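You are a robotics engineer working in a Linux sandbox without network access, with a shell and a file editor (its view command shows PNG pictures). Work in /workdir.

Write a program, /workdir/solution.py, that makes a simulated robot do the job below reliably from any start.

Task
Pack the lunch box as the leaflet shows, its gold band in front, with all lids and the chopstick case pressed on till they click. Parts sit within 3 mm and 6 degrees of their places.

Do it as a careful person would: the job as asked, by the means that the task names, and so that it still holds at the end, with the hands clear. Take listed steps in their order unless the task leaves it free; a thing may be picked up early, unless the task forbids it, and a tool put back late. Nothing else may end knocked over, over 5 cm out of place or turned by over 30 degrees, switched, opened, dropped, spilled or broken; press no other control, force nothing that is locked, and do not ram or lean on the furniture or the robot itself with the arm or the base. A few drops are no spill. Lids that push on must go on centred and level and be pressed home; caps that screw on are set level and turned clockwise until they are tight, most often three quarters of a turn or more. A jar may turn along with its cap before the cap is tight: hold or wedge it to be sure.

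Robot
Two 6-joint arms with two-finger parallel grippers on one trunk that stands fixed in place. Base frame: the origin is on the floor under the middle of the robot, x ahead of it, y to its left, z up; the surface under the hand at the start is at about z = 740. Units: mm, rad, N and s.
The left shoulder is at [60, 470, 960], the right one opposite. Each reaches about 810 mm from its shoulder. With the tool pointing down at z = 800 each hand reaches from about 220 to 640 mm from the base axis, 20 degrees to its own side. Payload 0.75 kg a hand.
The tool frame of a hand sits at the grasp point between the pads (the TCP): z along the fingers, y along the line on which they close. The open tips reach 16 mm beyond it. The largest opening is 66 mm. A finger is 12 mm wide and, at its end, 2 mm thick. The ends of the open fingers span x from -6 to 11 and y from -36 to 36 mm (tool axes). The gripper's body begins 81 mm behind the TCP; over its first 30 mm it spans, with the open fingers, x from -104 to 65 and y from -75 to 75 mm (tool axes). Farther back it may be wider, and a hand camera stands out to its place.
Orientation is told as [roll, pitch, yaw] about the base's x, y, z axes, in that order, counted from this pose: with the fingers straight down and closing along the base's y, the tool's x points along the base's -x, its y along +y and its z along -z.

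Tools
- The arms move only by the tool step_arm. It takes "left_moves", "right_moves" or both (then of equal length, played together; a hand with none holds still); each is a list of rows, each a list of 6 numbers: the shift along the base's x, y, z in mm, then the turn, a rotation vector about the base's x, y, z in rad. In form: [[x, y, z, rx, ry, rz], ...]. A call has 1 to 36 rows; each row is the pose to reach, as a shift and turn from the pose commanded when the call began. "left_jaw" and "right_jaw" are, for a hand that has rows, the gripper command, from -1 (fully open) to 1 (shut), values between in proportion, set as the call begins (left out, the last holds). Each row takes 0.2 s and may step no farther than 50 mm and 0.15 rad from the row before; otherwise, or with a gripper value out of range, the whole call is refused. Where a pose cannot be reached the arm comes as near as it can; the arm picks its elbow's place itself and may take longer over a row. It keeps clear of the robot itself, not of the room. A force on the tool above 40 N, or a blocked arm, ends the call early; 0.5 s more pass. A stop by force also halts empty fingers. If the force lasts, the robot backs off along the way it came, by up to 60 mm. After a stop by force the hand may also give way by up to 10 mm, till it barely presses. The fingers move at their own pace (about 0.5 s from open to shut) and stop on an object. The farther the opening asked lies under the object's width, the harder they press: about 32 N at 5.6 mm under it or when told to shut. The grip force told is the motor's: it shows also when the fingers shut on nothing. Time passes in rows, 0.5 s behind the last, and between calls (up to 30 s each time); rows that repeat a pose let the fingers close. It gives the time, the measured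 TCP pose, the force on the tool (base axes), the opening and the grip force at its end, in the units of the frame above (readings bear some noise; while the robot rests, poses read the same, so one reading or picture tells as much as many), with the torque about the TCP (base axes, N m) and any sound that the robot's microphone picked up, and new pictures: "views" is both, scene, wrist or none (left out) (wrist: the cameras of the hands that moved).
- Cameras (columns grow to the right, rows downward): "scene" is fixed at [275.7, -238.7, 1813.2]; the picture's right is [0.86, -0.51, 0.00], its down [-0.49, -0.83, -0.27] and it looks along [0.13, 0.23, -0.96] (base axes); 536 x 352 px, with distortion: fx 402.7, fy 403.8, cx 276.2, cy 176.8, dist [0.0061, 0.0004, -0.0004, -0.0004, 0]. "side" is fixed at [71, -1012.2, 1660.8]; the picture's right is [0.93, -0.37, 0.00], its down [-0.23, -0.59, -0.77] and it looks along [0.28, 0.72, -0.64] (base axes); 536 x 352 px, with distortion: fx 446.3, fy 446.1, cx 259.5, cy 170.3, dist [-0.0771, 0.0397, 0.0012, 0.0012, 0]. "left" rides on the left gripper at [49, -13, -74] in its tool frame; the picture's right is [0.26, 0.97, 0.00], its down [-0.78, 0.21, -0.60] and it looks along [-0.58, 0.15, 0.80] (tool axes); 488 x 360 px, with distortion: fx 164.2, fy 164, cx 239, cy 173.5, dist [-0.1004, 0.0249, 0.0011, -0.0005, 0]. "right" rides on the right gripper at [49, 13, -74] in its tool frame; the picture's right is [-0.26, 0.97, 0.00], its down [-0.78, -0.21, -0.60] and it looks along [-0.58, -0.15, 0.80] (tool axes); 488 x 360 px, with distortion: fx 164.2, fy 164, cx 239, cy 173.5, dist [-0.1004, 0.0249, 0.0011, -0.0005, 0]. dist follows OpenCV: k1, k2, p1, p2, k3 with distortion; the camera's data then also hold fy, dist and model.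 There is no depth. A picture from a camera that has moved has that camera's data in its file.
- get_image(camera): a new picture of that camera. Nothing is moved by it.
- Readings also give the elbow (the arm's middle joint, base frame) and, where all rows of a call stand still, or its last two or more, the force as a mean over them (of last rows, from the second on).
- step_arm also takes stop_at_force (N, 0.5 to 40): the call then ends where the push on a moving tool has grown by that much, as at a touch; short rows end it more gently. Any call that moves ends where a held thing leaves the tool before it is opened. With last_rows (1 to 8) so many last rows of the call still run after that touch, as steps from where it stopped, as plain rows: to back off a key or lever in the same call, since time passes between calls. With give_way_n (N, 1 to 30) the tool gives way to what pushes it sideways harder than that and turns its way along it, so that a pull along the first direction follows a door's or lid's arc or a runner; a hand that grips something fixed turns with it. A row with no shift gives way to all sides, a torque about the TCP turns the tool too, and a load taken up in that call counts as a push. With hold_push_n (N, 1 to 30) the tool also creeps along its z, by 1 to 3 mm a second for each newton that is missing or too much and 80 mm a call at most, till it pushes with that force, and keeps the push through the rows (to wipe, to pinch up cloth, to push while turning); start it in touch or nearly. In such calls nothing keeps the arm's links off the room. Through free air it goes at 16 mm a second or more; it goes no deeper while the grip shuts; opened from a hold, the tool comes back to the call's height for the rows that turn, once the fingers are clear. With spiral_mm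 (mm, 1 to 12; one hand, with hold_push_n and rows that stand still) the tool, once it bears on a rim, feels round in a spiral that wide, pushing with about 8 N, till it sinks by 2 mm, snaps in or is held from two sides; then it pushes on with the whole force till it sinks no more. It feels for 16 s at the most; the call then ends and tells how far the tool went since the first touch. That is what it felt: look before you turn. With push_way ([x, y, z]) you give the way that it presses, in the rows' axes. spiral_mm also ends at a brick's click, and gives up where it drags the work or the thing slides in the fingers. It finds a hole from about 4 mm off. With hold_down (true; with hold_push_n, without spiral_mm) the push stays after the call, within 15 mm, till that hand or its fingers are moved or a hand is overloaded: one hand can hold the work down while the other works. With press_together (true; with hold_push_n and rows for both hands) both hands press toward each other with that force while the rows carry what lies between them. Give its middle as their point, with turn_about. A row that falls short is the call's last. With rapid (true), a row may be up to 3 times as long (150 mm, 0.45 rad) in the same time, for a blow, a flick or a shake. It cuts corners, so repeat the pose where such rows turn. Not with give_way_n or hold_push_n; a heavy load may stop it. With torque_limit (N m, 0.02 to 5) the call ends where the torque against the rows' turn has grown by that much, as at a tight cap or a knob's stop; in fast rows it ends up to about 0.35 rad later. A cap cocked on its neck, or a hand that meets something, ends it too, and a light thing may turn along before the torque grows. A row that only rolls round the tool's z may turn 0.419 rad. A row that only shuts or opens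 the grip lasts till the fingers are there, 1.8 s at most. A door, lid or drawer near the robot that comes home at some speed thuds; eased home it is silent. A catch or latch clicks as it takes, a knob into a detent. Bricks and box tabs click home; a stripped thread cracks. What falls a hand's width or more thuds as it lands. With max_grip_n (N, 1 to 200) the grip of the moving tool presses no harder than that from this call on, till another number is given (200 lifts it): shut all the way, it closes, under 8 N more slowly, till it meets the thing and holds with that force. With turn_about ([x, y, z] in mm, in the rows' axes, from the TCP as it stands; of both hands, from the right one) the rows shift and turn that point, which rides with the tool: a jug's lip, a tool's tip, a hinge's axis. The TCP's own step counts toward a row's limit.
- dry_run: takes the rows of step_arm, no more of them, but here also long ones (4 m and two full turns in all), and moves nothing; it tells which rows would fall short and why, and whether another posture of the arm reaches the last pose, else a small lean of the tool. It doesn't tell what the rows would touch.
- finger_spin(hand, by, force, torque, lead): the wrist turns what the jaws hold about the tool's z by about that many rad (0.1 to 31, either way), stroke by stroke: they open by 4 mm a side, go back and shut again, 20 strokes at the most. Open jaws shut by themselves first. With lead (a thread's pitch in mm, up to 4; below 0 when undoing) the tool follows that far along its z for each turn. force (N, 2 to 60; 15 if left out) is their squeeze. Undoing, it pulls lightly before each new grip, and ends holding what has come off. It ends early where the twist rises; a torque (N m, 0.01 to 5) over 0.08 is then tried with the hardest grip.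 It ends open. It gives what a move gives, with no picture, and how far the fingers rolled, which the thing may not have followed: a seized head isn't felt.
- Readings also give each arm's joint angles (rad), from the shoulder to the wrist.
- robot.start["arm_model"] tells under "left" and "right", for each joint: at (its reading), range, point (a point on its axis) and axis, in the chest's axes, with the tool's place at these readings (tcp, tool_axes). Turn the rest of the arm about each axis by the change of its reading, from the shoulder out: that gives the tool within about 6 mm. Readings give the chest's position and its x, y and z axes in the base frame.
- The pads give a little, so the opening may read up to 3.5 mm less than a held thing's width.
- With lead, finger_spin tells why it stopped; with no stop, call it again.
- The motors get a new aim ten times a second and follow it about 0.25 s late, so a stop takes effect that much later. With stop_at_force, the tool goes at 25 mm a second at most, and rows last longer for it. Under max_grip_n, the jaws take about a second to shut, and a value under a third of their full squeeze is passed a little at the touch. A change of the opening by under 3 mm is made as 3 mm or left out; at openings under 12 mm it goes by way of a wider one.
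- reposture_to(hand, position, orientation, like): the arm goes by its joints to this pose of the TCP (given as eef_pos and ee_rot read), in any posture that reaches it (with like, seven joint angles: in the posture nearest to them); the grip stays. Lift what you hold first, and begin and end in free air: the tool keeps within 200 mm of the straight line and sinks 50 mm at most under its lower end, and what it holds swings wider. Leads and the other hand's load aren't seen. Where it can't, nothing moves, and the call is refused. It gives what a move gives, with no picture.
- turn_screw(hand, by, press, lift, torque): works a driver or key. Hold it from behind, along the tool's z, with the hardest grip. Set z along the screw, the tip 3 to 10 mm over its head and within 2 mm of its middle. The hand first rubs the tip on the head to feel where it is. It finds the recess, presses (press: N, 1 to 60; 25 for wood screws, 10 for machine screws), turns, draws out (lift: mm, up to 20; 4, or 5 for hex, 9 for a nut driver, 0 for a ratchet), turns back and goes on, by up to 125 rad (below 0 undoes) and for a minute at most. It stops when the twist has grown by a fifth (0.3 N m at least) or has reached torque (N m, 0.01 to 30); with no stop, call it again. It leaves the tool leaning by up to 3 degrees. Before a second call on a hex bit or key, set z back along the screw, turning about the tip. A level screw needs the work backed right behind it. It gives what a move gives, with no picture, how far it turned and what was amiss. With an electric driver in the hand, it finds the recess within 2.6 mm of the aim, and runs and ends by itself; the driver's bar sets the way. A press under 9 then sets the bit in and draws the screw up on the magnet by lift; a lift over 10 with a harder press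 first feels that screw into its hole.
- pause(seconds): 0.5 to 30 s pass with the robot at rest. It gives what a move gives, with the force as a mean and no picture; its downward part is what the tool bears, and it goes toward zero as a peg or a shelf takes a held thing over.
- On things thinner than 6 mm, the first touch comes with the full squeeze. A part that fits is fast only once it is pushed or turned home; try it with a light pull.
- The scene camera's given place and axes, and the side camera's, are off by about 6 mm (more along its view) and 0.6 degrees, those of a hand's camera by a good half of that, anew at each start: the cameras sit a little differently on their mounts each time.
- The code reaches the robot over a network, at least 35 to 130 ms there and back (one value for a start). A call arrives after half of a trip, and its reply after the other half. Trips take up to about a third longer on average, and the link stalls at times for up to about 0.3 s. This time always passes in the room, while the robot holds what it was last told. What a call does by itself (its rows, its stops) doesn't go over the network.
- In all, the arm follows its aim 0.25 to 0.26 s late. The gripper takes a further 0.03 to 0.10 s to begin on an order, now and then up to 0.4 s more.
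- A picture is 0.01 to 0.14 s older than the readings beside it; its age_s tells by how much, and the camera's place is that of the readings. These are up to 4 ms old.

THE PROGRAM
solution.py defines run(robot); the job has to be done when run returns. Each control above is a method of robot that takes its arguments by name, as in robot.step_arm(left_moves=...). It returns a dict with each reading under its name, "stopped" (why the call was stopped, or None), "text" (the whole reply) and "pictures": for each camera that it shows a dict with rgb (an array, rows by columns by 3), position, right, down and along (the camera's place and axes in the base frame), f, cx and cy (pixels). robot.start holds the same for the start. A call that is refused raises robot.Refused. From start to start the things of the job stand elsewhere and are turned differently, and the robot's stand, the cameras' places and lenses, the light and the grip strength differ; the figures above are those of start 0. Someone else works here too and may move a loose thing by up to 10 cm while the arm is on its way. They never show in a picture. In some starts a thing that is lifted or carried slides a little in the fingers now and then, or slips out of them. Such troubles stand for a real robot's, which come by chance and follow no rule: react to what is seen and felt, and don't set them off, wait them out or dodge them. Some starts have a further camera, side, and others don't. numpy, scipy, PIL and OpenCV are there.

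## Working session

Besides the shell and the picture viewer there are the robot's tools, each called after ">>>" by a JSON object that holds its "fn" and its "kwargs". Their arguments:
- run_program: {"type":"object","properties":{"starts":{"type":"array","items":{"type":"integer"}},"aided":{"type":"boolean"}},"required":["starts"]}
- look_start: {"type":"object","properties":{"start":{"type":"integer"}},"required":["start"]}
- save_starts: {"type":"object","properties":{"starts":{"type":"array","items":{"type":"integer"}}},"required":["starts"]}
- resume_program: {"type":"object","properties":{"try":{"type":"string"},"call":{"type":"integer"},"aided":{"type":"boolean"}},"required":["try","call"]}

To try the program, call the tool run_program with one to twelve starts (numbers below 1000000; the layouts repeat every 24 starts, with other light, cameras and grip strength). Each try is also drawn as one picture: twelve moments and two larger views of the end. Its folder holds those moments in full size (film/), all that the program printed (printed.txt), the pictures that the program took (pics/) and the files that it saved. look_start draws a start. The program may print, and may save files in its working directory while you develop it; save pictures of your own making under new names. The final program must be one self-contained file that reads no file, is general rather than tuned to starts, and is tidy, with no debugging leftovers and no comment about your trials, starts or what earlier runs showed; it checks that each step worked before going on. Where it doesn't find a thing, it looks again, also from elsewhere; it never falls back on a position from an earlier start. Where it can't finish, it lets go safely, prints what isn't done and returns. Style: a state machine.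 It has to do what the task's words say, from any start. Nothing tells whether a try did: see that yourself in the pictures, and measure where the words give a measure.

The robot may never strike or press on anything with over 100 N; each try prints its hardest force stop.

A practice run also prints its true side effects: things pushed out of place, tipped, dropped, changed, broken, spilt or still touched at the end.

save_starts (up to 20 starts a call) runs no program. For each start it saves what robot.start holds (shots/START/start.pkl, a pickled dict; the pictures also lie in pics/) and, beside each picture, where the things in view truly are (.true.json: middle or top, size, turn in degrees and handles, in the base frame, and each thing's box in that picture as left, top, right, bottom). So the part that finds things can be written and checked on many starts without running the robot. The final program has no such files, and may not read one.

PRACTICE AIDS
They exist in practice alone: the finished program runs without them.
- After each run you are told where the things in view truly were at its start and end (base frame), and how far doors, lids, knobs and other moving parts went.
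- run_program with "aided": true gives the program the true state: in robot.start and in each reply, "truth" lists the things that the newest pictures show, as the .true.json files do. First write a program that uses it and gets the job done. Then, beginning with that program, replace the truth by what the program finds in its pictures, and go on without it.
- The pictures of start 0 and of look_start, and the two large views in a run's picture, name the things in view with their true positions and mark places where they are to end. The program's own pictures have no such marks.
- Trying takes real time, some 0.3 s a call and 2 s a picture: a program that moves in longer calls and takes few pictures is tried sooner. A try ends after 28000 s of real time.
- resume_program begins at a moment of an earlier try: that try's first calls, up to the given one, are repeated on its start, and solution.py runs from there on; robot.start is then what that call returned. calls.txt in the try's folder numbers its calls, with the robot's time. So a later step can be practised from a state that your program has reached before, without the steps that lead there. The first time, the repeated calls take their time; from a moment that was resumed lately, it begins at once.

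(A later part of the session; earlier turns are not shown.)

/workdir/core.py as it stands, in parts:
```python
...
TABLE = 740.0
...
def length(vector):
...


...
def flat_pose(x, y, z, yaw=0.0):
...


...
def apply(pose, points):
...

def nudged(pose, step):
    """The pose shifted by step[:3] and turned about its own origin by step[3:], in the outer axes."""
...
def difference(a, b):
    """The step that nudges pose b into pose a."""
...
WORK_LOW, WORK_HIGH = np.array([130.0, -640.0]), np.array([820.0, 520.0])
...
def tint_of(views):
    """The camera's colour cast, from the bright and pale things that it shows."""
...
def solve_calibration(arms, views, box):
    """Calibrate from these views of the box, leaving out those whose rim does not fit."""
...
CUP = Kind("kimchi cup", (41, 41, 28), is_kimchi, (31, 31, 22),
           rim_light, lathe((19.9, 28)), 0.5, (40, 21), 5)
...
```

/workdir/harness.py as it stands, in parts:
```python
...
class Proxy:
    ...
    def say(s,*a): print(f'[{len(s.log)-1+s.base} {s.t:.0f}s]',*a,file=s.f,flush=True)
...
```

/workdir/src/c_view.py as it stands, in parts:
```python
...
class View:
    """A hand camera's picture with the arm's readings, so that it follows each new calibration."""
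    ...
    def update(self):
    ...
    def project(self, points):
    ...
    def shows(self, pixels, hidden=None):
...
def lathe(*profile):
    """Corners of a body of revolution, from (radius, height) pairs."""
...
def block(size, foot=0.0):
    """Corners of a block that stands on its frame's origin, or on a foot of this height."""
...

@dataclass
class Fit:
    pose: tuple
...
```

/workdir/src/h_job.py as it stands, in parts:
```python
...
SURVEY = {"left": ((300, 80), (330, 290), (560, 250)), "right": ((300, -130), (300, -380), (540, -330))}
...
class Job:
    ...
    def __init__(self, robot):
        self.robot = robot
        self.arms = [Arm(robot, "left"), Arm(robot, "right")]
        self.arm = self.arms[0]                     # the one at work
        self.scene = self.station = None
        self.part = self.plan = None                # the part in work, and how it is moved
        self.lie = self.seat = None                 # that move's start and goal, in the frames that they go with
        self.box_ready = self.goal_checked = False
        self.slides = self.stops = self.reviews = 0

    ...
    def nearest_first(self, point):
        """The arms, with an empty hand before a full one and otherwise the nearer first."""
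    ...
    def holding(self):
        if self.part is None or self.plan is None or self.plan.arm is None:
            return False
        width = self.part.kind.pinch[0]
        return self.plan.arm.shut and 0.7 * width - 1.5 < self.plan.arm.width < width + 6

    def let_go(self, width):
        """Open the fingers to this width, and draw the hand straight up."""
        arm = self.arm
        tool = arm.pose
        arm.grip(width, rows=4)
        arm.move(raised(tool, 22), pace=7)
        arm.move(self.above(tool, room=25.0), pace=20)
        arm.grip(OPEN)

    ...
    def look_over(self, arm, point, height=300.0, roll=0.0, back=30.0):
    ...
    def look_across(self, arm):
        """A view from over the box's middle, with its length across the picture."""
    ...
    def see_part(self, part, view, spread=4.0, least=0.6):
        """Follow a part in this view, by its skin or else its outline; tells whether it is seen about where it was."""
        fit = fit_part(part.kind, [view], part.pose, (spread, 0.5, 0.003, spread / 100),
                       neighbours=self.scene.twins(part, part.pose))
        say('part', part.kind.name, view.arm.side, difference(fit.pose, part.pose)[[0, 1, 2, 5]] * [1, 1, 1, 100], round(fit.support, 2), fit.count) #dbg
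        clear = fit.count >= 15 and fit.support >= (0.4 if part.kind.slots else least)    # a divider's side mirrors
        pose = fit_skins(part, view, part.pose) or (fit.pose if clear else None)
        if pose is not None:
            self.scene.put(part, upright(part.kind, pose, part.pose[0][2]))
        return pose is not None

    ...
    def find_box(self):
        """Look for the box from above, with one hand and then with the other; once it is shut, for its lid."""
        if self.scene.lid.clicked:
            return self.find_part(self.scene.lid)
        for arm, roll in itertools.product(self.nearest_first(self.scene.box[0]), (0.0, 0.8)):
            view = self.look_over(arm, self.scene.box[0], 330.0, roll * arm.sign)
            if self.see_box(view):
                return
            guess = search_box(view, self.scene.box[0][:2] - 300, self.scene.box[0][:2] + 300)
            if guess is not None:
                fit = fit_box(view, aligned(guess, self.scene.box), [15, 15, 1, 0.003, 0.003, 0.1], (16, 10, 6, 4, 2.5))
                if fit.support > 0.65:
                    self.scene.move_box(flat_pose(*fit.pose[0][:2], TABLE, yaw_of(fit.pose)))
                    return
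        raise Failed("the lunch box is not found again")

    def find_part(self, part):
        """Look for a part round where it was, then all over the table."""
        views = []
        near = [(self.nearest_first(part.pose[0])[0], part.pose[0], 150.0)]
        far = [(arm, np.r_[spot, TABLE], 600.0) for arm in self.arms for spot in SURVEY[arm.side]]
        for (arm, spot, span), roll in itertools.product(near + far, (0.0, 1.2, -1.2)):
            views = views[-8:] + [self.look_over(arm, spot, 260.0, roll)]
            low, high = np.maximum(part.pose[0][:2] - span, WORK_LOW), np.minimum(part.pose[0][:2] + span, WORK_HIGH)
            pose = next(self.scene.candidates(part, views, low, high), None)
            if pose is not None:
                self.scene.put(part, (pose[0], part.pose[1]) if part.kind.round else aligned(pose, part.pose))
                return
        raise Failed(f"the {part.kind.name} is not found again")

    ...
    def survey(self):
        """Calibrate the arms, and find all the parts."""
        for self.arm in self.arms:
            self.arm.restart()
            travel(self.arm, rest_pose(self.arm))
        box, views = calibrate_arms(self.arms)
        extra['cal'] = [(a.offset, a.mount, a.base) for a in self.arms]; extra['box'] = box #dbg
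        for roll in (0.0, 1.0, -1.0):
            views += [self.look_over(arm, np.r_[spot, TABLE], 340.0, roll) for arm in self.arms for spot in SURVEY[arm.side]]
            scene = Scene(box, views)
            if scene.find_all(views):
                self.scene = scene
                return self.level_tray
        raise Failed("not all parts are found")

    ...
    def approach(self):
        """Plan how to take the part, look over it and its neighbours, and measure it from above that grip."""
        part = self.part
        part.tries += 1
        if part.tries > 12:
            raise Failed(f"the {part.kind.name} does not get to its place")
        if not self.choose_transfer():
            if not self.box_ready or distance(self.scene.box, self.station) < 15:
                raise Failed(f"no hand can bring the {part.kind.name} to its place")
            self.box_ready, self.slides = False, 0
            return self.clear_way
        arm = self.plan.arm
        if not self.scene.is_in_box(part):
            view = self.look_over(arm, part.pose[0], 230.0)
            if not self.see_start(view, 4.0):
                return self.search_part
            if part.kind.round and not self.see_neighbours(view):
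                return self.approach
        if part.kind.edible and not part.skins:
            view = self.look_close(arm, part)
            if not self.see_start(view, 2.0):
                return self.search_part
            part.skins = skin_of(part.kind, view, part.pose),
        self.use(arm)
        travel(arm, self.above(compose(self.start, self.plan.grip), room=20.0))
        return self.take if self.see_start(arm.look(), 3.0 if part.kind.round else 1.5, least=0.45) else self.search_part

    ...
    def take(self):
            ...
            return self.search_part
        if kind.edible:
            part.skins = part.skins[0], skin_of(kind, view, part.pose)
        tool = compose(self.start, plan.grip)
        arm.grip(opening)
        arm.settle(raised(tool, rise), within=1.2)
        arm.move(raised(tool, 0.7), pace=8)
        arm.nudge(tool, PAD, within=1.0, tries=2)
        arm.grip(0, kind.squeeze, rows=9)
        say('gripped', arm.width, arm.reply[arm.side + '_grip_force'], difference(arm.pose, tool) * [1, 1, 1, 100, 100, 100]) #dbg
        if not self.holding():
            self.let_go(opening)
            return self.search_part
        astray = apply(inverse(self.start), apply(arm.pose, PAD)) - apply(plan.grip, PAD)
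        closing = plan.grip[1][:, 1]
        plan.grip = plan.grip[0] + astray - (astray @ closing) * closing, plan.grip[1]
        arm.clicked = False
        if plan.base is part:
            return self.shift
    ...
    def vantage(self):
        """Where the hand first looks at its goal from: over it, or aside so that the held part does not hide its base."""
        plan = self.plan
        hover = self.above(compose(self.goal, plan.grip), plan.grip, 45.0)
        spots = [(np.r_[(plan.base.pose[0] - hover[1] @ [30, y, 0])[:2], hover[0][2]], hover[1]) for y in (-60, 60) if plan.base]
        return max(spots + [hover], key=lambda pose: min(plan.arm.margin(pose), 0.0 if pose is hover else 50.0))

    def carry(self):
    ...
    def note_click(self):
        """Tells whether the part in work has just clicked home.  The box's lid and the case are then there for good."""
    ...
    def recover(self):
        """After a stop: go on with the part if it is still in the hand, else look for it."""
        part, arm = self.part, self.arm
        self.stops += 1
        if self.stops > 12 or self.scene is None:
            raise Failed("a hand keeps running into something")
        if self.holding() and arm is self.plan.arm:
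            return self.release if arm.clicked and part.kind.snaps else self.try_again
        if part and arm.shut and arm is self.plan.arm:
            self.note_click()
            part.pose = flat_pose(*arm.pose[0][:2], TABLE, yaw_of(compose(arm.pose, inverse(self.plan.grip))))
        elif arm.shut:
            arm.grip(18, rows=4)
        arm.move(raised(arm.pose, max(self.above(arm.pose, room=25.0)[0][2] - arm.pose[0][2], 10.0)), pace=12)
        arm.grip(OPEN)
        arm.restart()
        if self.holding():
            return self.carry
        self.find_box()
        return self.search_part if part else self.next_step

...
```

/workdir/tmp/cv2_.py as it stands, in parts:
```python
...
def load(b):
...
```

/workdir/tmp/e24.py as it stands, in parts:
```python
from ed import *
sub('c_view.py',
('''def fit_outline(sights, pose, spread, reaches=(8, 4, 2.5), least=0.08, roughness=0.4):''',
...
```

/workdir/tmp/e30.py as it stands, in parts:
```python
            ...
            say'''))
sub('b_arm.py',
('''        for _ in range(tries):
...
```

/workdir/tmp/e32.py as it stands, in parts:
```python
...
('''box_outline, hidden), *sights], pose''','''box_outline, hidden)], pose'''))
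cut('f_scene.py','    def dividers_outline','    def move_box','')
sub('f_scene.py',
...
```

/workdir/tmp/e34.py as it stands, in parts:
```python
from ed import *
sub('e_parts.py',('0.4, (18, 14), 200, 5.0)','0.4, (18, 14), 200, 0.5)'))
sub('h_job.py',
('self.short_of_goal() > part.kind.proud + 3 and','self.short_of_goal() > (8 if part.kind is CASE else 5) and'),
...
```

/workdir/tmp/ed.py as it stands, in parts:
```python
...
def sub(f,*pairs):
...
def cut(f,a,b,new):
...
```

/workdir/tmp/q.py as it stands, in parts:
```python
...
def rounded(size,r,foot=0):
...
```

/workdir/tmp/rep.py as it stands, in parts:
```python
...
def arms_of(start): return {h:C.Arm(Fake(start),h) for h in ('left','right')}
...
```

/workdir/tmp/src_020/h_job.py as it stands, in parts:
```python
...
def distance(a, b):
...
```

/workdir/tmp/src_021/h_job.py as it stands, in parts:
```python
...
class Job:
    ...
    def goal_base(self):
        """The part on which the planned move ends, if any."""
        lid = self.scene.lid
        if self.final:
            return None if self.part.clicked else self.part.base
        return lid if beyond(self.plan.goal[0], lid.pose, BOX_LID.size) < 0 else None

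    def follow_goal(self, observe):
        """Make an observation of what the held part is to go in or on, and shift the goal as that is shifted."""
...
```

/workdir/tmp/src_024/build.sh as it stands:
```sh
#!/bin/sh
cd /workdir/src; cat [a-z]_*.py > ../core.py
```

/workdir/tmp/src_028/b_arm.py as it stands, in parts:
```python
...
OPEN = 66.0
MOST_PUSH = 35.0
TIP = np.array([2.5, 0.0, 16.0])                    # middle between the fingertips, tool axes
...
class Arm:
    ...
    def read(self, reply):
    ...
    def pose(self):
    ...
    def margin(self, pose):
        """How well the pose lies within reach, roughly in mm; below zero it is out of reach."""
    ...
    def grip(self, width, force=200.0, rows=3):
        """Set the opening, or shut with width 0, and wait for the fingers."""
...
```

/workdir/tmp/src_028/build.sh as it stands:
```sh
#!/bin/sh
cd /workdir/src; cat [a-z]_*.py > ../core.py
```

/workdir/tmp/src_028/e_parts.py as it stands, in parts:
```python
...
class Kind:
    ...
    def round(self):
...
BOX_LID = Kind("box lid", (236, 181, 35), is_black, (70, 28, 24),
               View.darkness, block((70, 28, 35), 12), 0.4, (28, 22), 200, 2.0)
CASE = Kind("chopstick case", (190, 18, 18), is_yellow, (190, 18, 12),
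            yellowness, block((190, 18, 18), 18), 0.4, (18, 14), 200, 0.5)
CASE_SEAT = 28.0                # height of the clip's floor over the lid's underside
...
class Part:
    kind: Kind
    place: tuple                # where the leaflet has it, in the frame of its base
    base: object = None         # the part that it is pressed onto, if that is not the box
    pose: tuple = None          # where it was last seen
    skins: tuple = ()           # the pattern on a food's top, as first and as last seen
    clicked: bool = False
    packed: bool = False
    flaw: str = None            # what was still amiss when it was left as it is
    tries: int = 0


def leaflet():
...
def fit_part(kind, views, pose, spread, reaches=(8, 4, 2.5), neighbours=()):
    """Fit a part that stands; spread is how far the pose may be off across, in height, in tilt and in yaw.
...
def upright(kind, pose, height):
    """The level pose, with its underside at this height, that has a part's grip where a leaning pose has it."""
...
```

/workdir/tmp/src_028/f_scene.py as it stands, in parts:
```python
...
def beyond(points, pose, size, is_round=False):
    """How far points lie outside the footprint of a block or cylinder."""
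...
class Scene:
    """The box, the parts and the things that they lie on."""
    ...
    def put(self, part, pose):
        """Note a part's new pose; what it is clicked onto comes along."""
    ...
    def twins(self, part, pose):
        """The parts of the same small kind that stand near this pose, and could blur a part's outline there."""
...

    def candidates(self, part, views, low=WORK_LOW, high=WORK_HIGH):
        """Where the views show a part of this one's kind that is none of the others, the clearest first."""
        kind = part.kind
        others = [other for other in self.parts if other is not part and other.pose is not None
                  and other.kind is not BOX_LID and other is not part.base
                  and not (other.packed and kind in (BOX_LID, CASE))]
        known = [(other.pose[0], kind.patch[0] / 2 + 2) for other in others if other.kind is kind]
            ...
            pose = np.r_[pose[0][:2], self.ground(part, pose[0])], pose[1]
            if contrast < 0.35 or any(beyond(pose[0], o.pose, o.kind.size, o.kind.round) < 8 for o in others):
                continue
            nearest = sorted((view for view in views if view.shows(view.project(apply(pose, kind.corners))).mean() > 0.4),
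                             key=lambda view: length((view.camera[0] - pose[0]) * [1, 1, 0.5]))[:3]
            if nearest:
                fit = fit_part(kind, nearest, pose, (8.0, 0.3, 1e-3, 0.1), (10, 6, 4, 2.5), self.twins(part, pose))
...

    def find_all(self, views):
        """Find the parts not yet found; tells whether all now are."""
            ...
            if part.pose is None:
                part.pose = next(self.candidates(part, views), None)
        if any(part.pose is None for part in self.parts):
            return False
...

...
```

```bash
cd /workdir/tmp; python - <<'P'
from ed import *
sub('c_view.py',
('''@dataclass
class Fit:''','''def rounded(corners, radius):
    """Corners of a body's top that reaches this far beyond these points."""
    dome = lathe(*((radius * np.cos(angle), radius * np.sin(angle)) for angle in np.linspace(0, np.pi / 2, 5)))[::5]
    return (corners[:, None] + dome).reshape(-1, 3)


@dataclass
class Fit:'''))
sub('e_parts.py',
('yellowness, block((190, 18, 18), 18), 0.4','yellowness, rounded(block((182, 10, 14))[1::2], 4.0), 0.4'),
('''    tries: int = 0
''','''    tries: int = 0
    overlooked: int = 0         # how often a look has missed it, though it was there
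'''))
sub('b_arm.py',('MOST_PUSH = 35.0','MOST_PUSH = 30.0'))
cut('f_scene.py','''            nearest = sorted((view for view in views if view.shows''','''    def find_all''','''            if kind is BOX_LID and pose[0][0] < self.edge + 30:
                continue
            nearest = sorted((view for view in views if view.shows(view.project(apply(pose, kind.corners))).mean() > 0.6),
                             key=lambda view: length((view.camera[0] - pose[0]) * [1, 1, 0.5]))[:7]
            fits = [fit_part(kind, [view], pose, (8.0, 0.3, 1e-3, 0.1), (10, 6, 4, 2.5), self.twins(part, pose))
                    for view in nearest]
            say('cand', kind.name, round(contrast, 2), pose[0], [(round(fit.support, 2), fit.count) for fit in fits]) #dbg
            clear = [upright(kind, fit.pose, pose[0][2]) for fit in fits if fit.support > 0.65 and fit.count >= 15]
            if len(clear) > len(fits) / 4:
                yield nudged(pose, np.median([difference(fit, pose) for fit in clear], 0))

''')
sub('h_job.py',
('''        self.box_ready = self.goal_checked = False
''','''        self.box_ready = self.goal_checked = self.taken = False
'''),
('''        if self.part is None or self.plan is None or self.plan.arm is None:
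            return False
        width = self.part.kind.pinch[0]
        return self.plan.arm.shut and 0.7 * width - 1.5 < self.plan.arm.width < width + 6
''','''        """Whether the part that has been taken is still between the fingers."""
        return self.taken and 0.7 * self.part.kind.pinch[0] - 1.5 < self.plan.arm.width < self.part.kind.pinch[0] + 6
'''),
('''        tool = arm.pose
        arm.grip(width, rows=4)
''','''        tool, self.taken = arm.pose, False
        arm.grip(width, rows=4)
'''),
('''        arm.grip(0, kind.squeeze, rows=9)
''','''        arm.grip(0, kind.squeeze, rows=9)
        self.taken = True
'''),
('''        if part and arm.shut and arm is self.plan.arm:
            self.note_click()
''','''        if self.taken and arm is self.plan.arm:
            self.taken = False
'''),
('''        elif arm.shut:
            arm.grip(18, rows=4)
''','''        elif arm.shut and arm.width > 0.7:
            arm.grip(18, rows=4)
        if part and self.plan and arm is self.plan.arm:
            self.note_click()
'''),
('''        clear = fit.count >= 15 and fit.support >= (0.4 if part.kind.slots else least)    # a divider's side mirrors
''','''        least = 0.4 if part.kind.slots else least       # a divider's side mirrors what is beside it
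        clear = min(fit.count / 15, fit.support / least) >= max(1 - 0.3 * part.overlooked, 0.3)
'''),
('''        if self.scene.lid.clicked:
            return self.find_part(self.scene.lid)
''','''        lid = self.scene.lid
        if lid.clicked:
            if not self.see_part(lid, self.look_across(self.nearest_first(lid.pose[0])[0]), least=0.5):
                self.find_part(lid)
            return
'''),
('''            if pose is not None:
                self.scene.put(part, (pose[0], part.pose[1])''','''            if pose is not None:
                part.overlooked += distance(pose, part.pose) < 7
                self.scene.put(part, (pose[0], part.pose[1])'''),
('''            view = self.look_over(arm, part.pose[0], 230.0)
''','''            view = self.look_over(arm, part.pose[0], 230.0, back=30.0 + 50.0 * (part.overlooked % 3))
'''),
('''        for roll in (0.0, 1.0, -1.0):
            views += [self.look_over(arm, np.r_[spot, TABLE], 340.0, roll) for arm in self.arms for spot in SURVEY[arm.side]]
            scene = Scene(box, views)
            if scene.find_all(views):
                self.scene = scene
                return self.level_tray
''','''        scene = None
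        for height, roll, back in ((340.0, 0.0, 30.0), (280.0, 1.0, 110.0), (240.0, -1.0, -30.0)):
            views += [self.look_over(arm, np.r_[spot, TABLE], height, roll, back)
                      for arm in self.arms for spot in SURVEY[arm.side]]
            scene = scene or Scene(box, views)
            if scene.find_all(views):
                self.scene = scene
                return self.level_tray
'''),
('''        spots = [(np.r_[(plan.base.pose[0] - hover[1] @ [30, y, 0])[:2], hover[0][2]], hover[1]) for y in (-60, 60) if plan.base]
        return max(spots + [hover], key=lambda pose: min(plan.arm.margin(pose), 0.0 if pose is hover else 50.0))
''','''        spots = [(np.r_[(plan.base.pose[0] - hover[1] @ [x, y, 0])[:2], hover[0][2] - lower], hover[1])
                 for lower, x, y in itertools.product((0, 20), (30, 70, 0), (-60, 60, -40 * plan.arm.sign)) if plan.base]
        return next((spot for spot in spots if plan.arm.margin(spot) > 5), hover)
'''))
P
cd ..; sh src/build.sh; cd tmp; cat > sv.py <<'P'
"offline survey on recorded pictures"
from rep import *
import glob,time
def views(s):
    L=pickle.load(open(f'cal/{s}.pkl','rb')); A=arms_of(L[0][2]); V=[]
    for i,e in enumerate(L):
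        r=e[2]
        if 'left_eef_pos' in r:
            for a in A.values(): a.read(r)
        if i:
          for c,p in (r.get('pictures') or {}).items():
            if c in A: v=C.View(p,A[c]); v.i=i; V.append(v)
    return L,A,V
NAME={'croquette':'small croquette','rice roll':'rice roll slice','box lid':'lunch box lid'}
for s in [int(a) for a in sys.argv[1:]] or sorted(int(f[4:-4]) for f in glob.glob('cal/*.pkl')):
    L,A,V=views(s); T=L[0][2]['truth']; b=[t for t in T if t['name']=='lunch box'][0]; B=C.flat_pose(*b['centre'][:2],740,np.radians(b['yaw']))
    if len(V)<27: continue
    t0=time.time(); V=V[1:27]
    for a in A.values(): a.tint=C.tint_of([v for v in V[:20] if v.arm is a])
    box=C.solve_calibration(list(A.values()),V[:20],B)
    for v in V: v.update()
    log=[]; builtins.say=lambda *a: log.append(a)
    sc=C.Scene(box,V); ok=sc.find_all(V); off=box[0][:2]-B[0][:2]; o=[]
    for p in sc.parts:
        q=[t for t in T if t['name']==NAME.get(p.kind.name,p.kind.name)]
        o.append('MISS '+p.kind.name if p.pose is None else '%.0f'%min([C.length(p.pose[0][:2]-off-t['centre'][:2]) for t in q] or [-1]))
    print(s,ok,round(sc.edge),*o,f'{time.time()-t0:.0f}s',flush=True)
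    for a in log:
        if a[0]=='cand':
            n=sum(f>.65 and c>=15 for f,c in a[4])
            if 0<n<4 or (n==0 and min([C.length(a[3][:2]-off-t['centre'][:2]) for t in T if t['name']==NAME.get(a[1],a[1])] or [99])<20): print('    ',*a[1:])
P
python mkcal.py; rm cal/14.pkl; python mkcal.py; python sv.py
```

```text
19 /workdir/runs/032_start19 129
20 /workdir/runs/032_start20 89
14 /workdir/runs/032_start14 89
1 True 303 2 2 3 3 3 2 2 1 2 1 2 2 3 4 20s
2 True 252 3 3 3 3 3 3 2 2 2 2 1 2 2 2 19s
     long divider 0.54 [604. 161. 744.] [(0.96, 178), (1.0, 162), (0.52, 90), (0.99, 167), (0.63, 125), (0.63, 123), (0.65, 121)]
     box lid 0.8 [490. 515. 740.] [(0.49, 34), (0.74, 39), (0.63, 33), (0.54, 28)]
3 True 201 1 0 1 1 2 1 0 1 1 1 0 0 0 1 18s
     rice roll 0.66 [ 649. -505.  744.] [(0.39, 17), (0.43, 13), (0.29, 12), (0.32, 11), (0.29, 10), (0.51, 19), (0.66, 25)]
     rice roll 0.66 [ 649. -505.  744.] [(0.39, 17), (0.43, 13), (0.29, 12), (0.32, 11), (0.29, 10), (0.51, 19), (0.66, 25)]
     kimchi cup 0.87 [226. 101. 740.] [(0.49, 23), (0.78, 35), (0.65, 30), (0.94, 32), (0.72, 31), (0.55, 24), (0.57, 24)]
4 True 249 2 1 2 1 1 1 1 0 0 1 0 1 1 1 18s
5 True 201 2 3 3 3 3 2 1 2 2 2 1 3 2 3 16s
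     box lid 0.87 [445. 506. 740.] [(0.42, 29), (0.62, 33), (0.71, 36), (0.62, 33)]
6 True 297 2 1 2 1 3 1 2 1 1 1 1 2 1 1 17s
7 True 207 3 3 3 3 3 3 2 2 2 1 2 2 3 4 18s
8 True 246 1 1 1 2 2 3 1 1 0 0 1 1 0 3 16s
11 True 297 3 1 3 2 3 1 2 3 2 2 2 1 2 3 19s
12 True 300 2 3 3 2 3 3 2 1 1 1 1 1 2 2 20s
13 True 198 0 1 1 1 1 1 0 1 0 1 0 1 1 0 20s
14 True 195 2 2 2 3 3 1 1 2 2 1 2 2 2 4 18s
15 True 195 2 1 1 1 1 1 1 1 2 2 1 1 1 1 18s
16 True 201 2 1 2 1 2 2 1 1 1 1 1 1 936 1 18s
     kimchi cup 0.9 [ 277. -385.  740.] [(0.72, 36), (0.54, 27), (0.6, 28), (0.8, 35), (0.48, 21), (0.44, 18), (0.38, 16)]
     box lid 0.86 [436. 512. 740.] [(0.38, 26), (0.69, 36), (0.66, 33), (0.69, 35)]
17 True 246 2 2 3 3 4 3 2 3 1 3 2 1 2 2 20s
18 True 303 1 1 2 2 1 1 2 1 0 2 0 1 1 1 16s
19 True 300 2 2 2 3 3 2 1 1 2 2 1 1 2 1 17s
     kimchi cup 0.92 [403. -22. 740.] [(0.97, 30), (0.92, 45), (0.56, 28), (0.47, 14), (0.35, 8), (0.6, 29), (0.83, 40)]
20 True 198 2 2 3 2 3 2 1 2 1 1 2 1 2 3 18s
```

```bash
cd /workdir/tmp; python - <<'P'
from ed import *
sub('f_scene.py',
('''    def candidates(self, part, views, low=WORK_LOW, high=WORK_HIGH):
        """Where the views show a part of this one's kind that is none of the others, the clearest first."""
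        kind = part.kind
''','''    def locate(self, part, views, low=WORK_LOW, high=WORK_HIGH):
        """Where the views most clearly show a part of this one's kind that is none of the others, if anywhere."""
        kind, best = part.kind, (0.0, None)
'''),
('''            if contrast < 0.35 or any(beyond(pose[0], o.pose, o.kind.size, o.kind.round) < 8 for o in others):
                continue
            if kind is BOX_LID and pose[0][0] < self.edge + 30:
                continue
''','''            if contrast < 0.35 or contrast + 0.9 < best[0] or kind is BOX_LID and pose[0][0] < self.edge + 30:
                continue
            if any(beyond(pose[0], other.pose, other.kind.size, other.kind.round) < 8 for other in others):
                continue
'''),
('''            if len(clear) > len(fits) / 4:
                yield nudged(pose, np.median([difference(fit, pose) for fit in clear], 0))
''','''            worth = contrast + np.mean(sorted(fit.support for fit in fits)[-3:]) if len(clear) > len(fits) / 4 else 0.0
            if worth > best[0]:
                best = worth, nudged(pose, np.median([difference(fit, pose) for fit in clear], 0))
        return best[1]
'''),
('next(self.candidates(part, views), None)','self.locate(part, views)'))
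sub('h_job.py',('next(self.scene.candidates(part, views, low, high), None)','self.scene.locate(part, views, low, high)'))
P
cd ..; sh src/build.sh; cd tmp; python sv.py 16 2 5 3 19
```

```text
16 True 201 2 1 2 1 2 2 1 1 1 1 1 1 3 1 15s
     kimchi cup 0.9 [ 277. -385.  740.] [(0.72, 36), (0.54, 27), (0.6, 28), (0.8, 35), (0.48, 21), (0.44, 18), (0.38, 16)]
     box lid 0.86 [436. 512. 740.] [(0.38, 26), (0.69, 36), (0.66, 33), (0.69, 35)]
2 True 252 3 3 3 3 3 3 2 2 2 2 1 2 2 2 18s
     long divider 0.54 [604. 161. 744.] [(0.96, 178), (1.0, 162), (0.52, 90), (0.99, 167), (0.63, 125), (0.63, 123), (0.65, 121)]
     box lid 0.8 [490. 515. 740.] [(0.49, 34), (0.74, 39), (0.63, 33), (0.54, 28)]
5 True 201 2 3 3 3 3 2 1 2 2 2 1 3 2 3 17s
     box lid 0.87 [445. 506. 740.] [(0.42, 29), (0.62, 33), (0.71, 36), (0.62, 33)]
3 True 201 1 0 1 1 2 1 0 1 1 1 0 0 0 1 18s
     rice roll 0.66 [ 649. -505.  744.] [(0.39, 17), (0.43, 13), (0.29, 12), (0.32, 11), (0.29, 10), (0.51, 19), (0.66, 25)]
     rice roll 0.66 [ 649. -505.  744.] [(0.39, 17), (0.43, 13), (0.29, 12), (0.32, 11), (0.29, 10), (0.51, 19), (0.66, 25)]
     kimchi cup 0.87 [226. 101. 740.] [(0.49, 23), (0.78, 35), (0.65, 30), (0.94, 32), (0.72, 31), (0.55, 24), (0.57, 24)]
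19 True 300 2 2 2 3 3 2 1 1 2 2 1 1 2 1 19s
     kimchi cup 0.92 [403. -22. 740.] [(0.97, 30), (0.92, 45), (0.56, 28), (0.47, 14), (0.35, 8), (0.6, 29), (0.83, 40)]
```

```bash
cd /workdir/tmp; python - <<'P'
from ed import *
sub('f_scene.py',
('''            clear = [upright(kind, fit.pose, pose[0][2]) for fit in fits if fit.support > 0.65 and fit.count >= 15]
''','''            clear = [upright(kind, fit.pose, pose[0][2]) for fit in fits
                     if fit.support > (0.52 if kind is CUP else 0.65) and fit.count >= 15]
'''))
P
cd ..; sh src/build.sh
```

```text
(no output)
```

>>> {"fn": "run_program", "kwargs": {"starts": [19,21,22,23,24], "aided": true}}

```text
start 19: the program ran to its end; ended at 1865 s after 1105 calls; force stops 0; side effects: none; picture: runs/033_start19/film.png
truly, at the start (base frame, mm): lunch box middle [561.0, -90.0, 767.0], turned -97.0 degrees; long divider middle [650.0, 206.0, 767.0], turned -91.0 degrees; short divider middle [602.0, 207.0, 767.0], turned -91.0 degrees; small croquette middle [419.0, 282.0, 757.0], turned -95.0 degrees; small croquette middle [498.0, 275.0, 757.0], turned -95.0 degrees; chicken bite middle [413.0, 214.0, 760.0], turned -95.0 degrees; chicken bite middle [493.0, 206.0, 760.0], turned -95.0 degrees; rice roll slice middle [407.0, 147.0, 755.0], turned -95.0 degrees; rice roll slice middle [487.0, 140.0, 755.0], turned -95.0 degrees; kimchi cup middle [399.0, -25.0, 754.0], turned 51.0 degrees; kimchi cup middle [327.0, 19.0, 754.0], turned 75.0 degrees; cup lid middle [371.0, -119.0, 745.0], turned -133.0 degrees; cup lid middle [417.0, -226.0, 745.0], turned -96.0 degrees; lunch box lid middle [556.0, -368.0, 757.0], turned -89.0 degrees; chopstick case middle [418.0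, -373.0, 749.0], turned -101.0 degrees; steel food tray middle [453.0, 211.0, 745.0], turned -95.0 degrees
truly, at the end (base frame, mm): lunch box middle [374.0, -23.0, 767.0], turned -91.0 degrees; long divider middle [375.0, -23.0, 767.0], turned -91.0 degrees; short divider middle [375.0, -23.0, 767.0], turned -1.0 degrees; small croquette middle [417.0, 6.0, 757.0], turned -92.0 degrees; small croquette middle [418.0, 57.0, 757.0], turned -92.0 degrees; chicken bite middle [415.0, -106.0, 760.0], turned -93.0 degrees; chicken bite middle [415.0, -54.0, 760.0], turned -92.0 degrees; rice roll slice middle [333.0, 9.0, 755.0], turned -92.0 degrees; rice roll slice middle [334.0, 59.0, 755.0], turned -91.0 degrees; kimchi cup middle [330.0, -104.0, 758.0], turned 81.0 degrees; kimchi cup middle [332.0, -51.0, 758.0], turned 104.0 degrees; cup lid middle [330.0, -104.0, 771.0], turned -69.0 degrees; cup lid middle [332.0, -51.0, 771.0], turned -51.0 degrees; lunch box lid middle [374.0, -23.0, 804.0], turned -91.0 degrees; chopstick case middle [374.0, -23.0, 824.0], turned -91.0 degrees; steel food tray middle [453.0, 211.0, 745.0], turned -95.0 degrees
truly, parts that move: pizza box left lid wing turns from 90 (shut) to 0 (open) degrees: 0 at the start, 0 to 0 on the way, 0 at the end; pizza box lid flap turns from 90 (shut) to 0 (open) degrees: 0 at the start, 0 to 0 on the way, 0 at the end

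start 21: the program ran to its end; ended at 2007 s after 1240 calls; force stops 0; side effects: none; picture: runs/033_start21/film.png
truly, at the start (base frame, mm): lunch box middle [449.0, -144.0, 767.0], turned -89.0 degrees; long divider middle [516.0, 163.0, 767.0], turned -89.0 degrees; short divider middle [468.0, 162.0, 767.0], turned -89.0 degrees; small croquette middle [304.0, 217.0, 757.0], turned -97.0 degrees; small croquette middle [383.0, 208.0, 757.0], turned -97.0 degrees; chicken bite middle [296.0, 149.0, 760.0], turned -97.0 degrees; chicken bite middle [375.0, 139.0, 760.0], turned -97.0 degrees; rice roll slice middle [288.0, 82.0, 755.0], turned -97.0 degrees; rice roll slice middle [367.0, 72.0, 755.0], turned -97.0 degrees; kimchi cup middle [303.0, -68.0, 754.0], turned -126.0 degrees; kimchi cup middle [226.0, -110.0, 754.0], turned 29.0 degrees; cup lid middle [306.0, -162.0, 745.0], turned -55.0 degrees; cup lid middle [305.0, -273.0, 745.0], turned -173.0 degrees; lunch box lid middle [473.0, -398.0, 757.0], turned -90.0 degrees; chopstick case middle [313.0, -413.0, 749.0], turned -104.0 degrees; steel food tray middle [336.0, 145.0, 745.0], turned -97.0 degrees
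truly, at the end (base frame, mm): lunch box middle [302.0, -99.0, 767.0], turned -97.0 degrees; long divider middle [302.0, -99.0, 767.0], turned -97.0 degrees; short divider middle [302.0, -100.0, 767.0], turned -7.0 degrees; small croquette middle [348.0, -74.0, 757.0], turned -97.0 degrees; small croquette middle [353.0, -24.0, 757.0], turned -96.0 degrees; chicken bite middle [334.0, -185.0, 760.0], turned -98.0 degrees; chicken bite middle [340.0, -136.0, 760.0], turned -98.0 degrees; rice roll slice middle [270.0, -13.0, 755.0], turned -97.0 degrees; rice roll slice middle [264.0, -63.0, 755.0], turned -97.0 degrees; kimchi cup middle [256.0, -124.0, 758.0], turned -50.0 degrees; kimchi cup middle [249.0, -173.0, 758.0], turned 120.0 degrees; cup lid middle [249.0, -173.0, 771.0], turned 6.0 degrees; cup lid middle [256.0, -124.0, 771.0], turned -85.0 degrees; lunch box lid middle [302.0, -99.0, 804.0], turned -97.0 degrees; chopstick case middle [302.0, -99.0, 824.0], turned -97.0 degrees; pizza box lid flap middle [408.0, -580.0, 741.0], turned to 0.0 degrees (shut 90.0, open 0.0)
truly, parts that move: pizza box lid flap turns from 90 (shut) to 0 (open) degrees: 0 at the start, 0 to 0 on the way, 0 at the end

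start 22: the program ran to its end; ended at 2310 s after 1457 calls; force stops 0; side effects: none; picture: runs/033_start22/film.png
truly, at the start (base frame, mm): lunch box middle [562.0, -126.0, 767.0], turned -94.0 degrees; long divider middle [631.0, 140.0, 767.0], turned -80.0 degrees; short divider middle [583.0, 131.0, 767.0], turned -80.0 degrees; small croquette middle [377.0, 221.0, 757.0], turned -83.0 degrees; small croquette middle [456.0, 231.0, 757.0], turned -83.0 degrees; chicken bite middle [385.0, 153.0, 760.0], turned -83.0 degrees; chicken bite middle [465.0, 162.0, 760.0], turned -83.0 degrees; rice roll slice middle [393.0, 86.0, 755.0], turned -83.0 degrees; rice roll slice middle [473.0, 96.0, 755.0], turned -83.0 degrees; kimchi cup middle [352.0, -110.0, 754.0], turned 65.0 degrees; kimchi cup middle [418.0, -31.0, 754.0], turned 118.0 degrees; cup lid middle [423.0, -110.0, 745.0], turned -96.0 degrees; cup lid middle [362.0, -231.0, 745.0], turned -100.0 degrees; lunch box lid middle [571.0, -396.0, 757.0], turned -82.0 degrees; chopstick case middle [379.0, -426.0, 749.0], turned -71.0 degrees; steel food tray middle [425.0, 159.0, 745.0], turned -83.0 degrees
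truly, at the end (base frame, mm): lunch box middle [382.0, -89.0, 767.0], turned -96.0 degrees; long divider middle [381.0, -89.0, 767.0], turned -96.0 degrees; short divider middle [382.0, -89.0, 767.0], turned -6.0 degrees; small croquette middle [426.0, -64.0, 757.0], turned -97.0 degrees; small croquette middle [432.0, -12.0, 757.0], turned -96.0 degrees; chicken bite middle [420.0, -123.0, 760.0], turned -96.0 degrees; chicken bite middle [415.0, -175.0, 760.0], turned -99.0 degrees; rice roll slice middle [348.0, -3.0, 755.0], turned -96.0 degrees; rice roll slice middle [343.0, -53.0, 755.0], turned -97.0 degrees; kimchi cup middle [336.0, -114.0, 758.0], turned 99.0 degrees; kimchi cup middle [331.0, -166.0, 758.0], turned 149.0 degrees; cup lid middle [336.0, -115.0, 772.0], turned -22.0 degrees; cup lid middle [331.0, -166.0, 771.0], turned -89.0 degrees; lunch box lid middle [382.0, -89.0, 804.0], turned -96.0 degrees; chopstick case middle [382.0, -89.0, 824.0], turned 84.0 degrees; steel food tray middle [425.0, 159.0, 745.0], turned -83.0 degrees
truly, parts that move: pizza box lid flap turns from 90 (shut) to 0 (open) degrees: 0 at the start, 0 to 0 on the way, 0 at the end

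start 23: the program ran to its end; ended at 2031 s after 1220 calls; force stops 0; side effects: none; picture: runs/033_start23/film.png
truly, at the start (base frame, mm): lunch box middle [595.0, -36.0, 767.0], turned -5.0 degrees; long divider middle [642.0, 230.0, 767.0], turned -76.0 degrees; short divider middle [596.0, 219.0, 767.0], turned -76.0 degrees; small croquette middle [402.0, 294.0, 757.0], turned -96.0 degrees; small croquette middle [481.0, 286.0, 757.0], turned -96.0 degrees; chicken bite middle [395.0, 226.0, 760.0], turned -96.0 degrees; chicken bite middle [474.0, 217.0, 760.0], turned -96.0 degrees; rice roll slice middle [387.0, 159.0, 755.0], turned -96.0 degrees; rice roll slice middle [466.0, 150.0, 755.0], turned -96.0 degrees; kimchi cup middle [410.0, 57.0, 754.0], turned 1.0 degrees; kimchi cup middle [409.0, -15.0, 754.0], turned -69.0 degrees; cup lid middle [400.0, -83.0, 745.0], turned -87.0 degrees; cup lid middle [399.0, -163.0, 745.0], turned -109.0 degrees; lunch box lid middle [597.0, -309.0, 757.0], turned 180.0 degrees; chopstick case middle [415.0, -363.0, 749.0], turned -89.0 degrees; steel food tray middle [434.0, 222.0, 745.0], turned -96.0 degrees
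truly, at the end (base frame, mm): lunch box middle [383.0, -16.0, 767.0], turned -90.0 degrees; long divider middle [383.0, -16.0, 767.0], turned -90.0 degrees; short divider middle [383.0, -16.0, 767.0], turned -1.0 degrees; small croquette middle [426.0, 14.0, 757.0], turned -91.0 degrees; small croquette middle [426.0, 64.0, 757.0], turned -90.0 degrees; chicken bite middle [425.0, -98.0, 760.0], turned -91.0 degrees; chicken bite middle [425.0, -48.0, 760.0], turned -90.0 degrees; rice roll slice middle [341.0, 16.0, 755.0], turned -91.0 degrees; rice roll slice middle [342.0, 66.0, 755.0], turned -91.0 degrees; kimchi cup middle [340.0, -47.0, 758.0], turned 29.0 degrees; kimchi cup middle [340.0, -98.0, 758.0], turned -41.0 degrees; cup lid middle [340.0, -46.0, 772.0], turned -42.0 degrees; cup lid middle [340.0, -98.0, 772.0], turned -64.0 degrees; lunch box lid middle [383.0, -16.0, 804.0], turned -90.0 degrees; chopstick case middle [383.0, -16.0, 824.0], turned -91.0 degrees; pizza box left lid wing middle [412.0, -577.0, 741.0], turned to 0.0 degrees (shut 90.0, open 0.0)
truly, parts that move: pizza box left lid wing turns from 90 (shut) to 0 (open) degrees: 0 at the start, 0 to 0 on the way, 0 at the end; pizza box lid flap turns from 90 (shut) to 0 (open) degrees: 0 at the start, 0 to 0 on the way, 0 at the end

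start 24: the program ran to its end; ended at 2047 s after 1198 calls; force stops 0; side effects: none; picture: runs/033_start24/film.png
truly, at the start (base frame, mm): lunch box middle [584.0, -17.0, 767.0], turned -100.0 degrees; long divider middle [622.0, 242.0, 767.0], turned -97.0 degrees; short divider middle [575.0, 248.0, 767.0], turned -97.0 degrees; small croquette middle [383.0, 315.0, 757.0], turned -86.0 degrees; small croquette middle [463.0, 321.0, 757.0], turned -86.0 degrees; chicken bite middle [388.0, 247.0, 760.0], turned -86.0 degrees; chicken bite middle [468.0, 252.0, 760.0], turned -86.0 degrees; rice roll slice middle [393.0, 180.0, 755.0], turned -86.0 degrees; rice roll slice middle [472.0, 185.0, 755.0], turned -86.0 degrees; kimchi cup middle [367.0, 88.0, 754.0], turned -178.0 degrees; kimchi cup middle [402.0, 16.0, 754.0], turned 44.0 degrees; cup lid middle [421.0, -73.0, 745.0], turned -17.0 degrees; cup lid middle [346.0, -79.0, 745.0], turned -79.0 degrees; lunch box lid middle [601.0, -294.0, 757.0], turned -90.0 degrees; chopstick case middle [433.0, -329.0, 749.0], turned -97.0 degrees; steel food tray middle [428.0, 250.0, 745.0], turned -86.0 degrees
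truly, at the end (base frame, mm): lunch box middle [383.0, -10.0, 767.0], turned -92.0 degrees; long divider middle [382.0, -10.0, 767.0], turned -92.0 degrees; short divider middle [383.0, -11.0, 767.0], turned -2.0 degrees; small croquette middle [427.0, 71.0, 757.0], turned -92.0 degrees; small croquette middle [425.0, 19.0, 757.0], turned -92.0 degrees; chicken bite middle [422.0, -93.0, 760.0], turned -92.0 degrees; chicken bite middle [425.0, -43.0, 760.0], turned -93.0 degrees; rice roll slice middle [343.0, 22.0, 755.0], turned -92.0 degrees; rice roll slice middle [344.0, 74.0, 755.0], turned -92.0 degrees; kimchi cup middle [338.0, -92.0, 758.0], turned -136.0 degrees; kimchi cup middle [341.0, -40.0, 758.0], turned 86.0 degrees; cup lid middle [341.0, -40.0, 771.0], turned 25.0 degrees; cup lid middle [338.0, -92.0, 771.0], turned -35.0 degrees; lunch box lid middle [383.0, -10.0, 804.0], turned -92.0 degrees; chopstick case middle [383.0, -10.0, 824.0], turned -92.0 degrees; steel food tray middle [428.0, 250.0, 745.0], turned -86.0 degrees
truly, parts that move: pizza box left lid wing turns from 90 (shut) to 0 (open) degrees: 0 at the start, 0 to 0 on the way, 0 at the end; pizza box lid flap turns from 90 (shut) to 0 (open) degrees: 0 at the start, 0 to 0 on the way, 0 at the end
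```

```bash
cd /workdir/tmp && python sm.py 033_start19 033_start21 033_start22 033_start23 033_start24
```

```text
== 033_start19
[440 801s] PLACED croquette [-1.2 -1.1  0. ] 0.2 False is 1.6 mm and 0 degrees off its place
[451 824s] STATE shift croquette
[945 1624s] PLACED cup lid [-1.6  0.5  0. ] 0.3 True is 1.7 mm and 0 degrees off its place
[955 1642s] STATE shift cup lid
chick 0.7/-1 | chick 0.8/-2 | chops 0.0/0 | croqu 0.8/-1 | croqu 0.8/-1 | cup 0.4z26 | cup 1.9z26 | kimch 0.4z4 | kimch 1.9z4 | long 1.0/0 | lunch 0.0/0 | rice 0.9/0 | rice 1.0/-1 | short 1.0/0
== 033_start21
[477 833s] PLACED croquette [-0.6 -1.4  0. ] 0.4 False is 1.5 mm and 0 degrees off its place
[492 863s] STATE shift croquette
[603 1047s] PLACED chicken bite [-10.1  -1.7   0. ] 0.2 False is 10.3 mm and 0 degrees off its place
[642 1106s] PLACED chicken bite [-1.5  0.2  0. ] 0.0 False is 1.6 mm and 0 degrees off its place
[652 1124s] STATE shift chicken bite
[715 1231s] STOPPED stopped in row 4 (right hand): the held thing left the tool; the commanded pose is now the measured one
[715 1231s] STATE recover chicken bite
[721 1238s] STATE search_part chicken bite
[767 1306s] PLACED chicken bite [-2.2 -0.6  0. ] 2.1 False is 2.3 mm and 2 degrees off its place
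[779 1326s] STATE shift chicken bite
chick 0.0/-1 | chick 1.6/-1 | chops 0.0/0 | croqu 0.4/0 | croqu 1.1/1 | cup 0.4z26 | cup 2.1z26 | kimch 0.4z4 | kimch 2.1z4 | long 0.0/0 | lunch 0.0/0 | rice 0.0/0 | rice 0.6/0 | short 1.0/0
== 033_start22
[528 932s] PLACED croquette [ 0.6 -1.7  0. ] 1.1 False is 1.8 mm and 1 degrees off its place
[539 953s] STATE shift croquette
[710 1241s] PLACED chicken bite [2.3 1.8 0. ] 0.7 False is 2.9 mm and 1 degrees off its place
[722 1261s] STATE shift chicken bite
[738 1282s] PLACED chicken bite [ 2.2 -0.2  0. ] 0.5 False is 2.3 mm and 1 degrees off its place
[751 1304s] STATE shift chicken bite
[1190 1942s] PLACED box lid [-0.3 -1.4  2. ] 180.0 False is not clicked home
[1368 2177s] PLACED chopstick case [4.8 0.5 0.5] 179.9 False is not clicked home
[1381 2197s] STATE shift chopstick case
[1385 2201s] STATE try_again chopstick case
[1386 2203s] STATE search_goal chopstick case
[1390 2213s] STATE put_back chopstick case
[1424 2268s] STATE shift chopstick case
chick 0.7/-3 | chick 1.1/0 | chops 0.0/0 | croqu 0.6/0 | croqu 1.5/-1 | cup 0.6z26 | cup 0.8z27 | kimch 0.6z4 | kimch 1.2z4 | long 1.0/0 | lunch 0.0/0 | rice 0.7/0 | rice 1.3/-1 | short 0.0/0
== 033_start23
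[220 439s] STOPPED stopped in row 14 (right hand): the held thing left the tool; the commanded pose is now the measured one
[220 439s] STATE recover cup lid
[226 447s] STATE search_part cup lid
[372 706s] STATE recover short divider
[372 706s] STATE try_again short divider
[458 841s] PLACED croquette [ 1.3 -1.6  0. ] 0.6 False is 2.1 mm and 1 degrees off its place
[469 861s] STATE shift croquette
[596 1072s] PLACED chicken bite [ 0.3 -2.5  0. ] 3.9 False is 2.5 mm and 4 degrees off its place
[606 1090s] STATE shift chicken bite
[671 1192s] PLACED chicken bite [ 1.9 -0.9  0. ] 3.7 False is 2.1 mm and 4 degrees off its place
[683 1218s] STATE shift chicken bite
[949 1626s] PLACED cup lid [-2.   1.1  0. ] 0.1 True is 2.3 mm and 0 degrees off its place
[959 1644s] STATE shift cup lid
[1135 1896s] STATE search_part chopstick case
[1156 1933s] STOPPED stopped in row 7 (right hand): the held thing left the tool; the commanded pose is now the measured one
[1156 1933s] STATE recover chopstick case
[1162 1945s] STATE search_part chopstick case
chick 0.6/-1 | chick 1.5/0 | chops 0.0/-1 | croqu 0.9/-1 | croqu 1.7/0 | cup 0.9z27 | cup 0.9z27 | kimch 0.9z4 | kimch 0.9z4 | long 0.0/0 | lunch 0.0/0 | rice 1.3/-1 | rice 1.5/-1 | short 0.0/-1
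== 033_start24
[138 292s] STATE search_part kimchi cup
[147 306s] STATE search_part kimchi cup
[186 379s] STATE search_part kimchi cup
[552 1000s] STATE search_goal chicken bite
[685 1236s] STOPPED stopped in row 13 (left hand): the held thing left the tool; the commanded pose is now the measured one
[685 1236s] STATE recover rice roll
[692 1250s] STATE search_part rice roll
[702 1266s] STATE search_part rice roll
[752 1351s] PLACED rice roll [-1.3  1.   0. ] 0.1 False is 1.7 mm and 0 degrees off its place
[765 1376s] STATE shift rice roll
[783 1400s] PLACED rice roll [1.4 1.1 0. ] 0.1 False is 1.8 mm and 0 degrees off its place
[795 1422s] STATE shift rice roll
[814 1452s] STATE search_part kimchi cup
[1045 1809s] PLACED cup lid [-0.2  1.6  0. ] 0.4 True is 1.6 mm and 0 degrees off its place
[1055 1827s] STATE shift cup lid
chick 0.4/0 | chick 1.3/-1 | chops 0.0/0 | croqu 1.3/0 | croqu 1.5/0 | cup 1.6z26 | cup 2.0z26 | kimch 1.6z4 | kimch 2.0z4 | long 1.0/0 | lunch 0.0/0 | rice 1.1/0 | rice 1.2/0 | short 1.0/0
```

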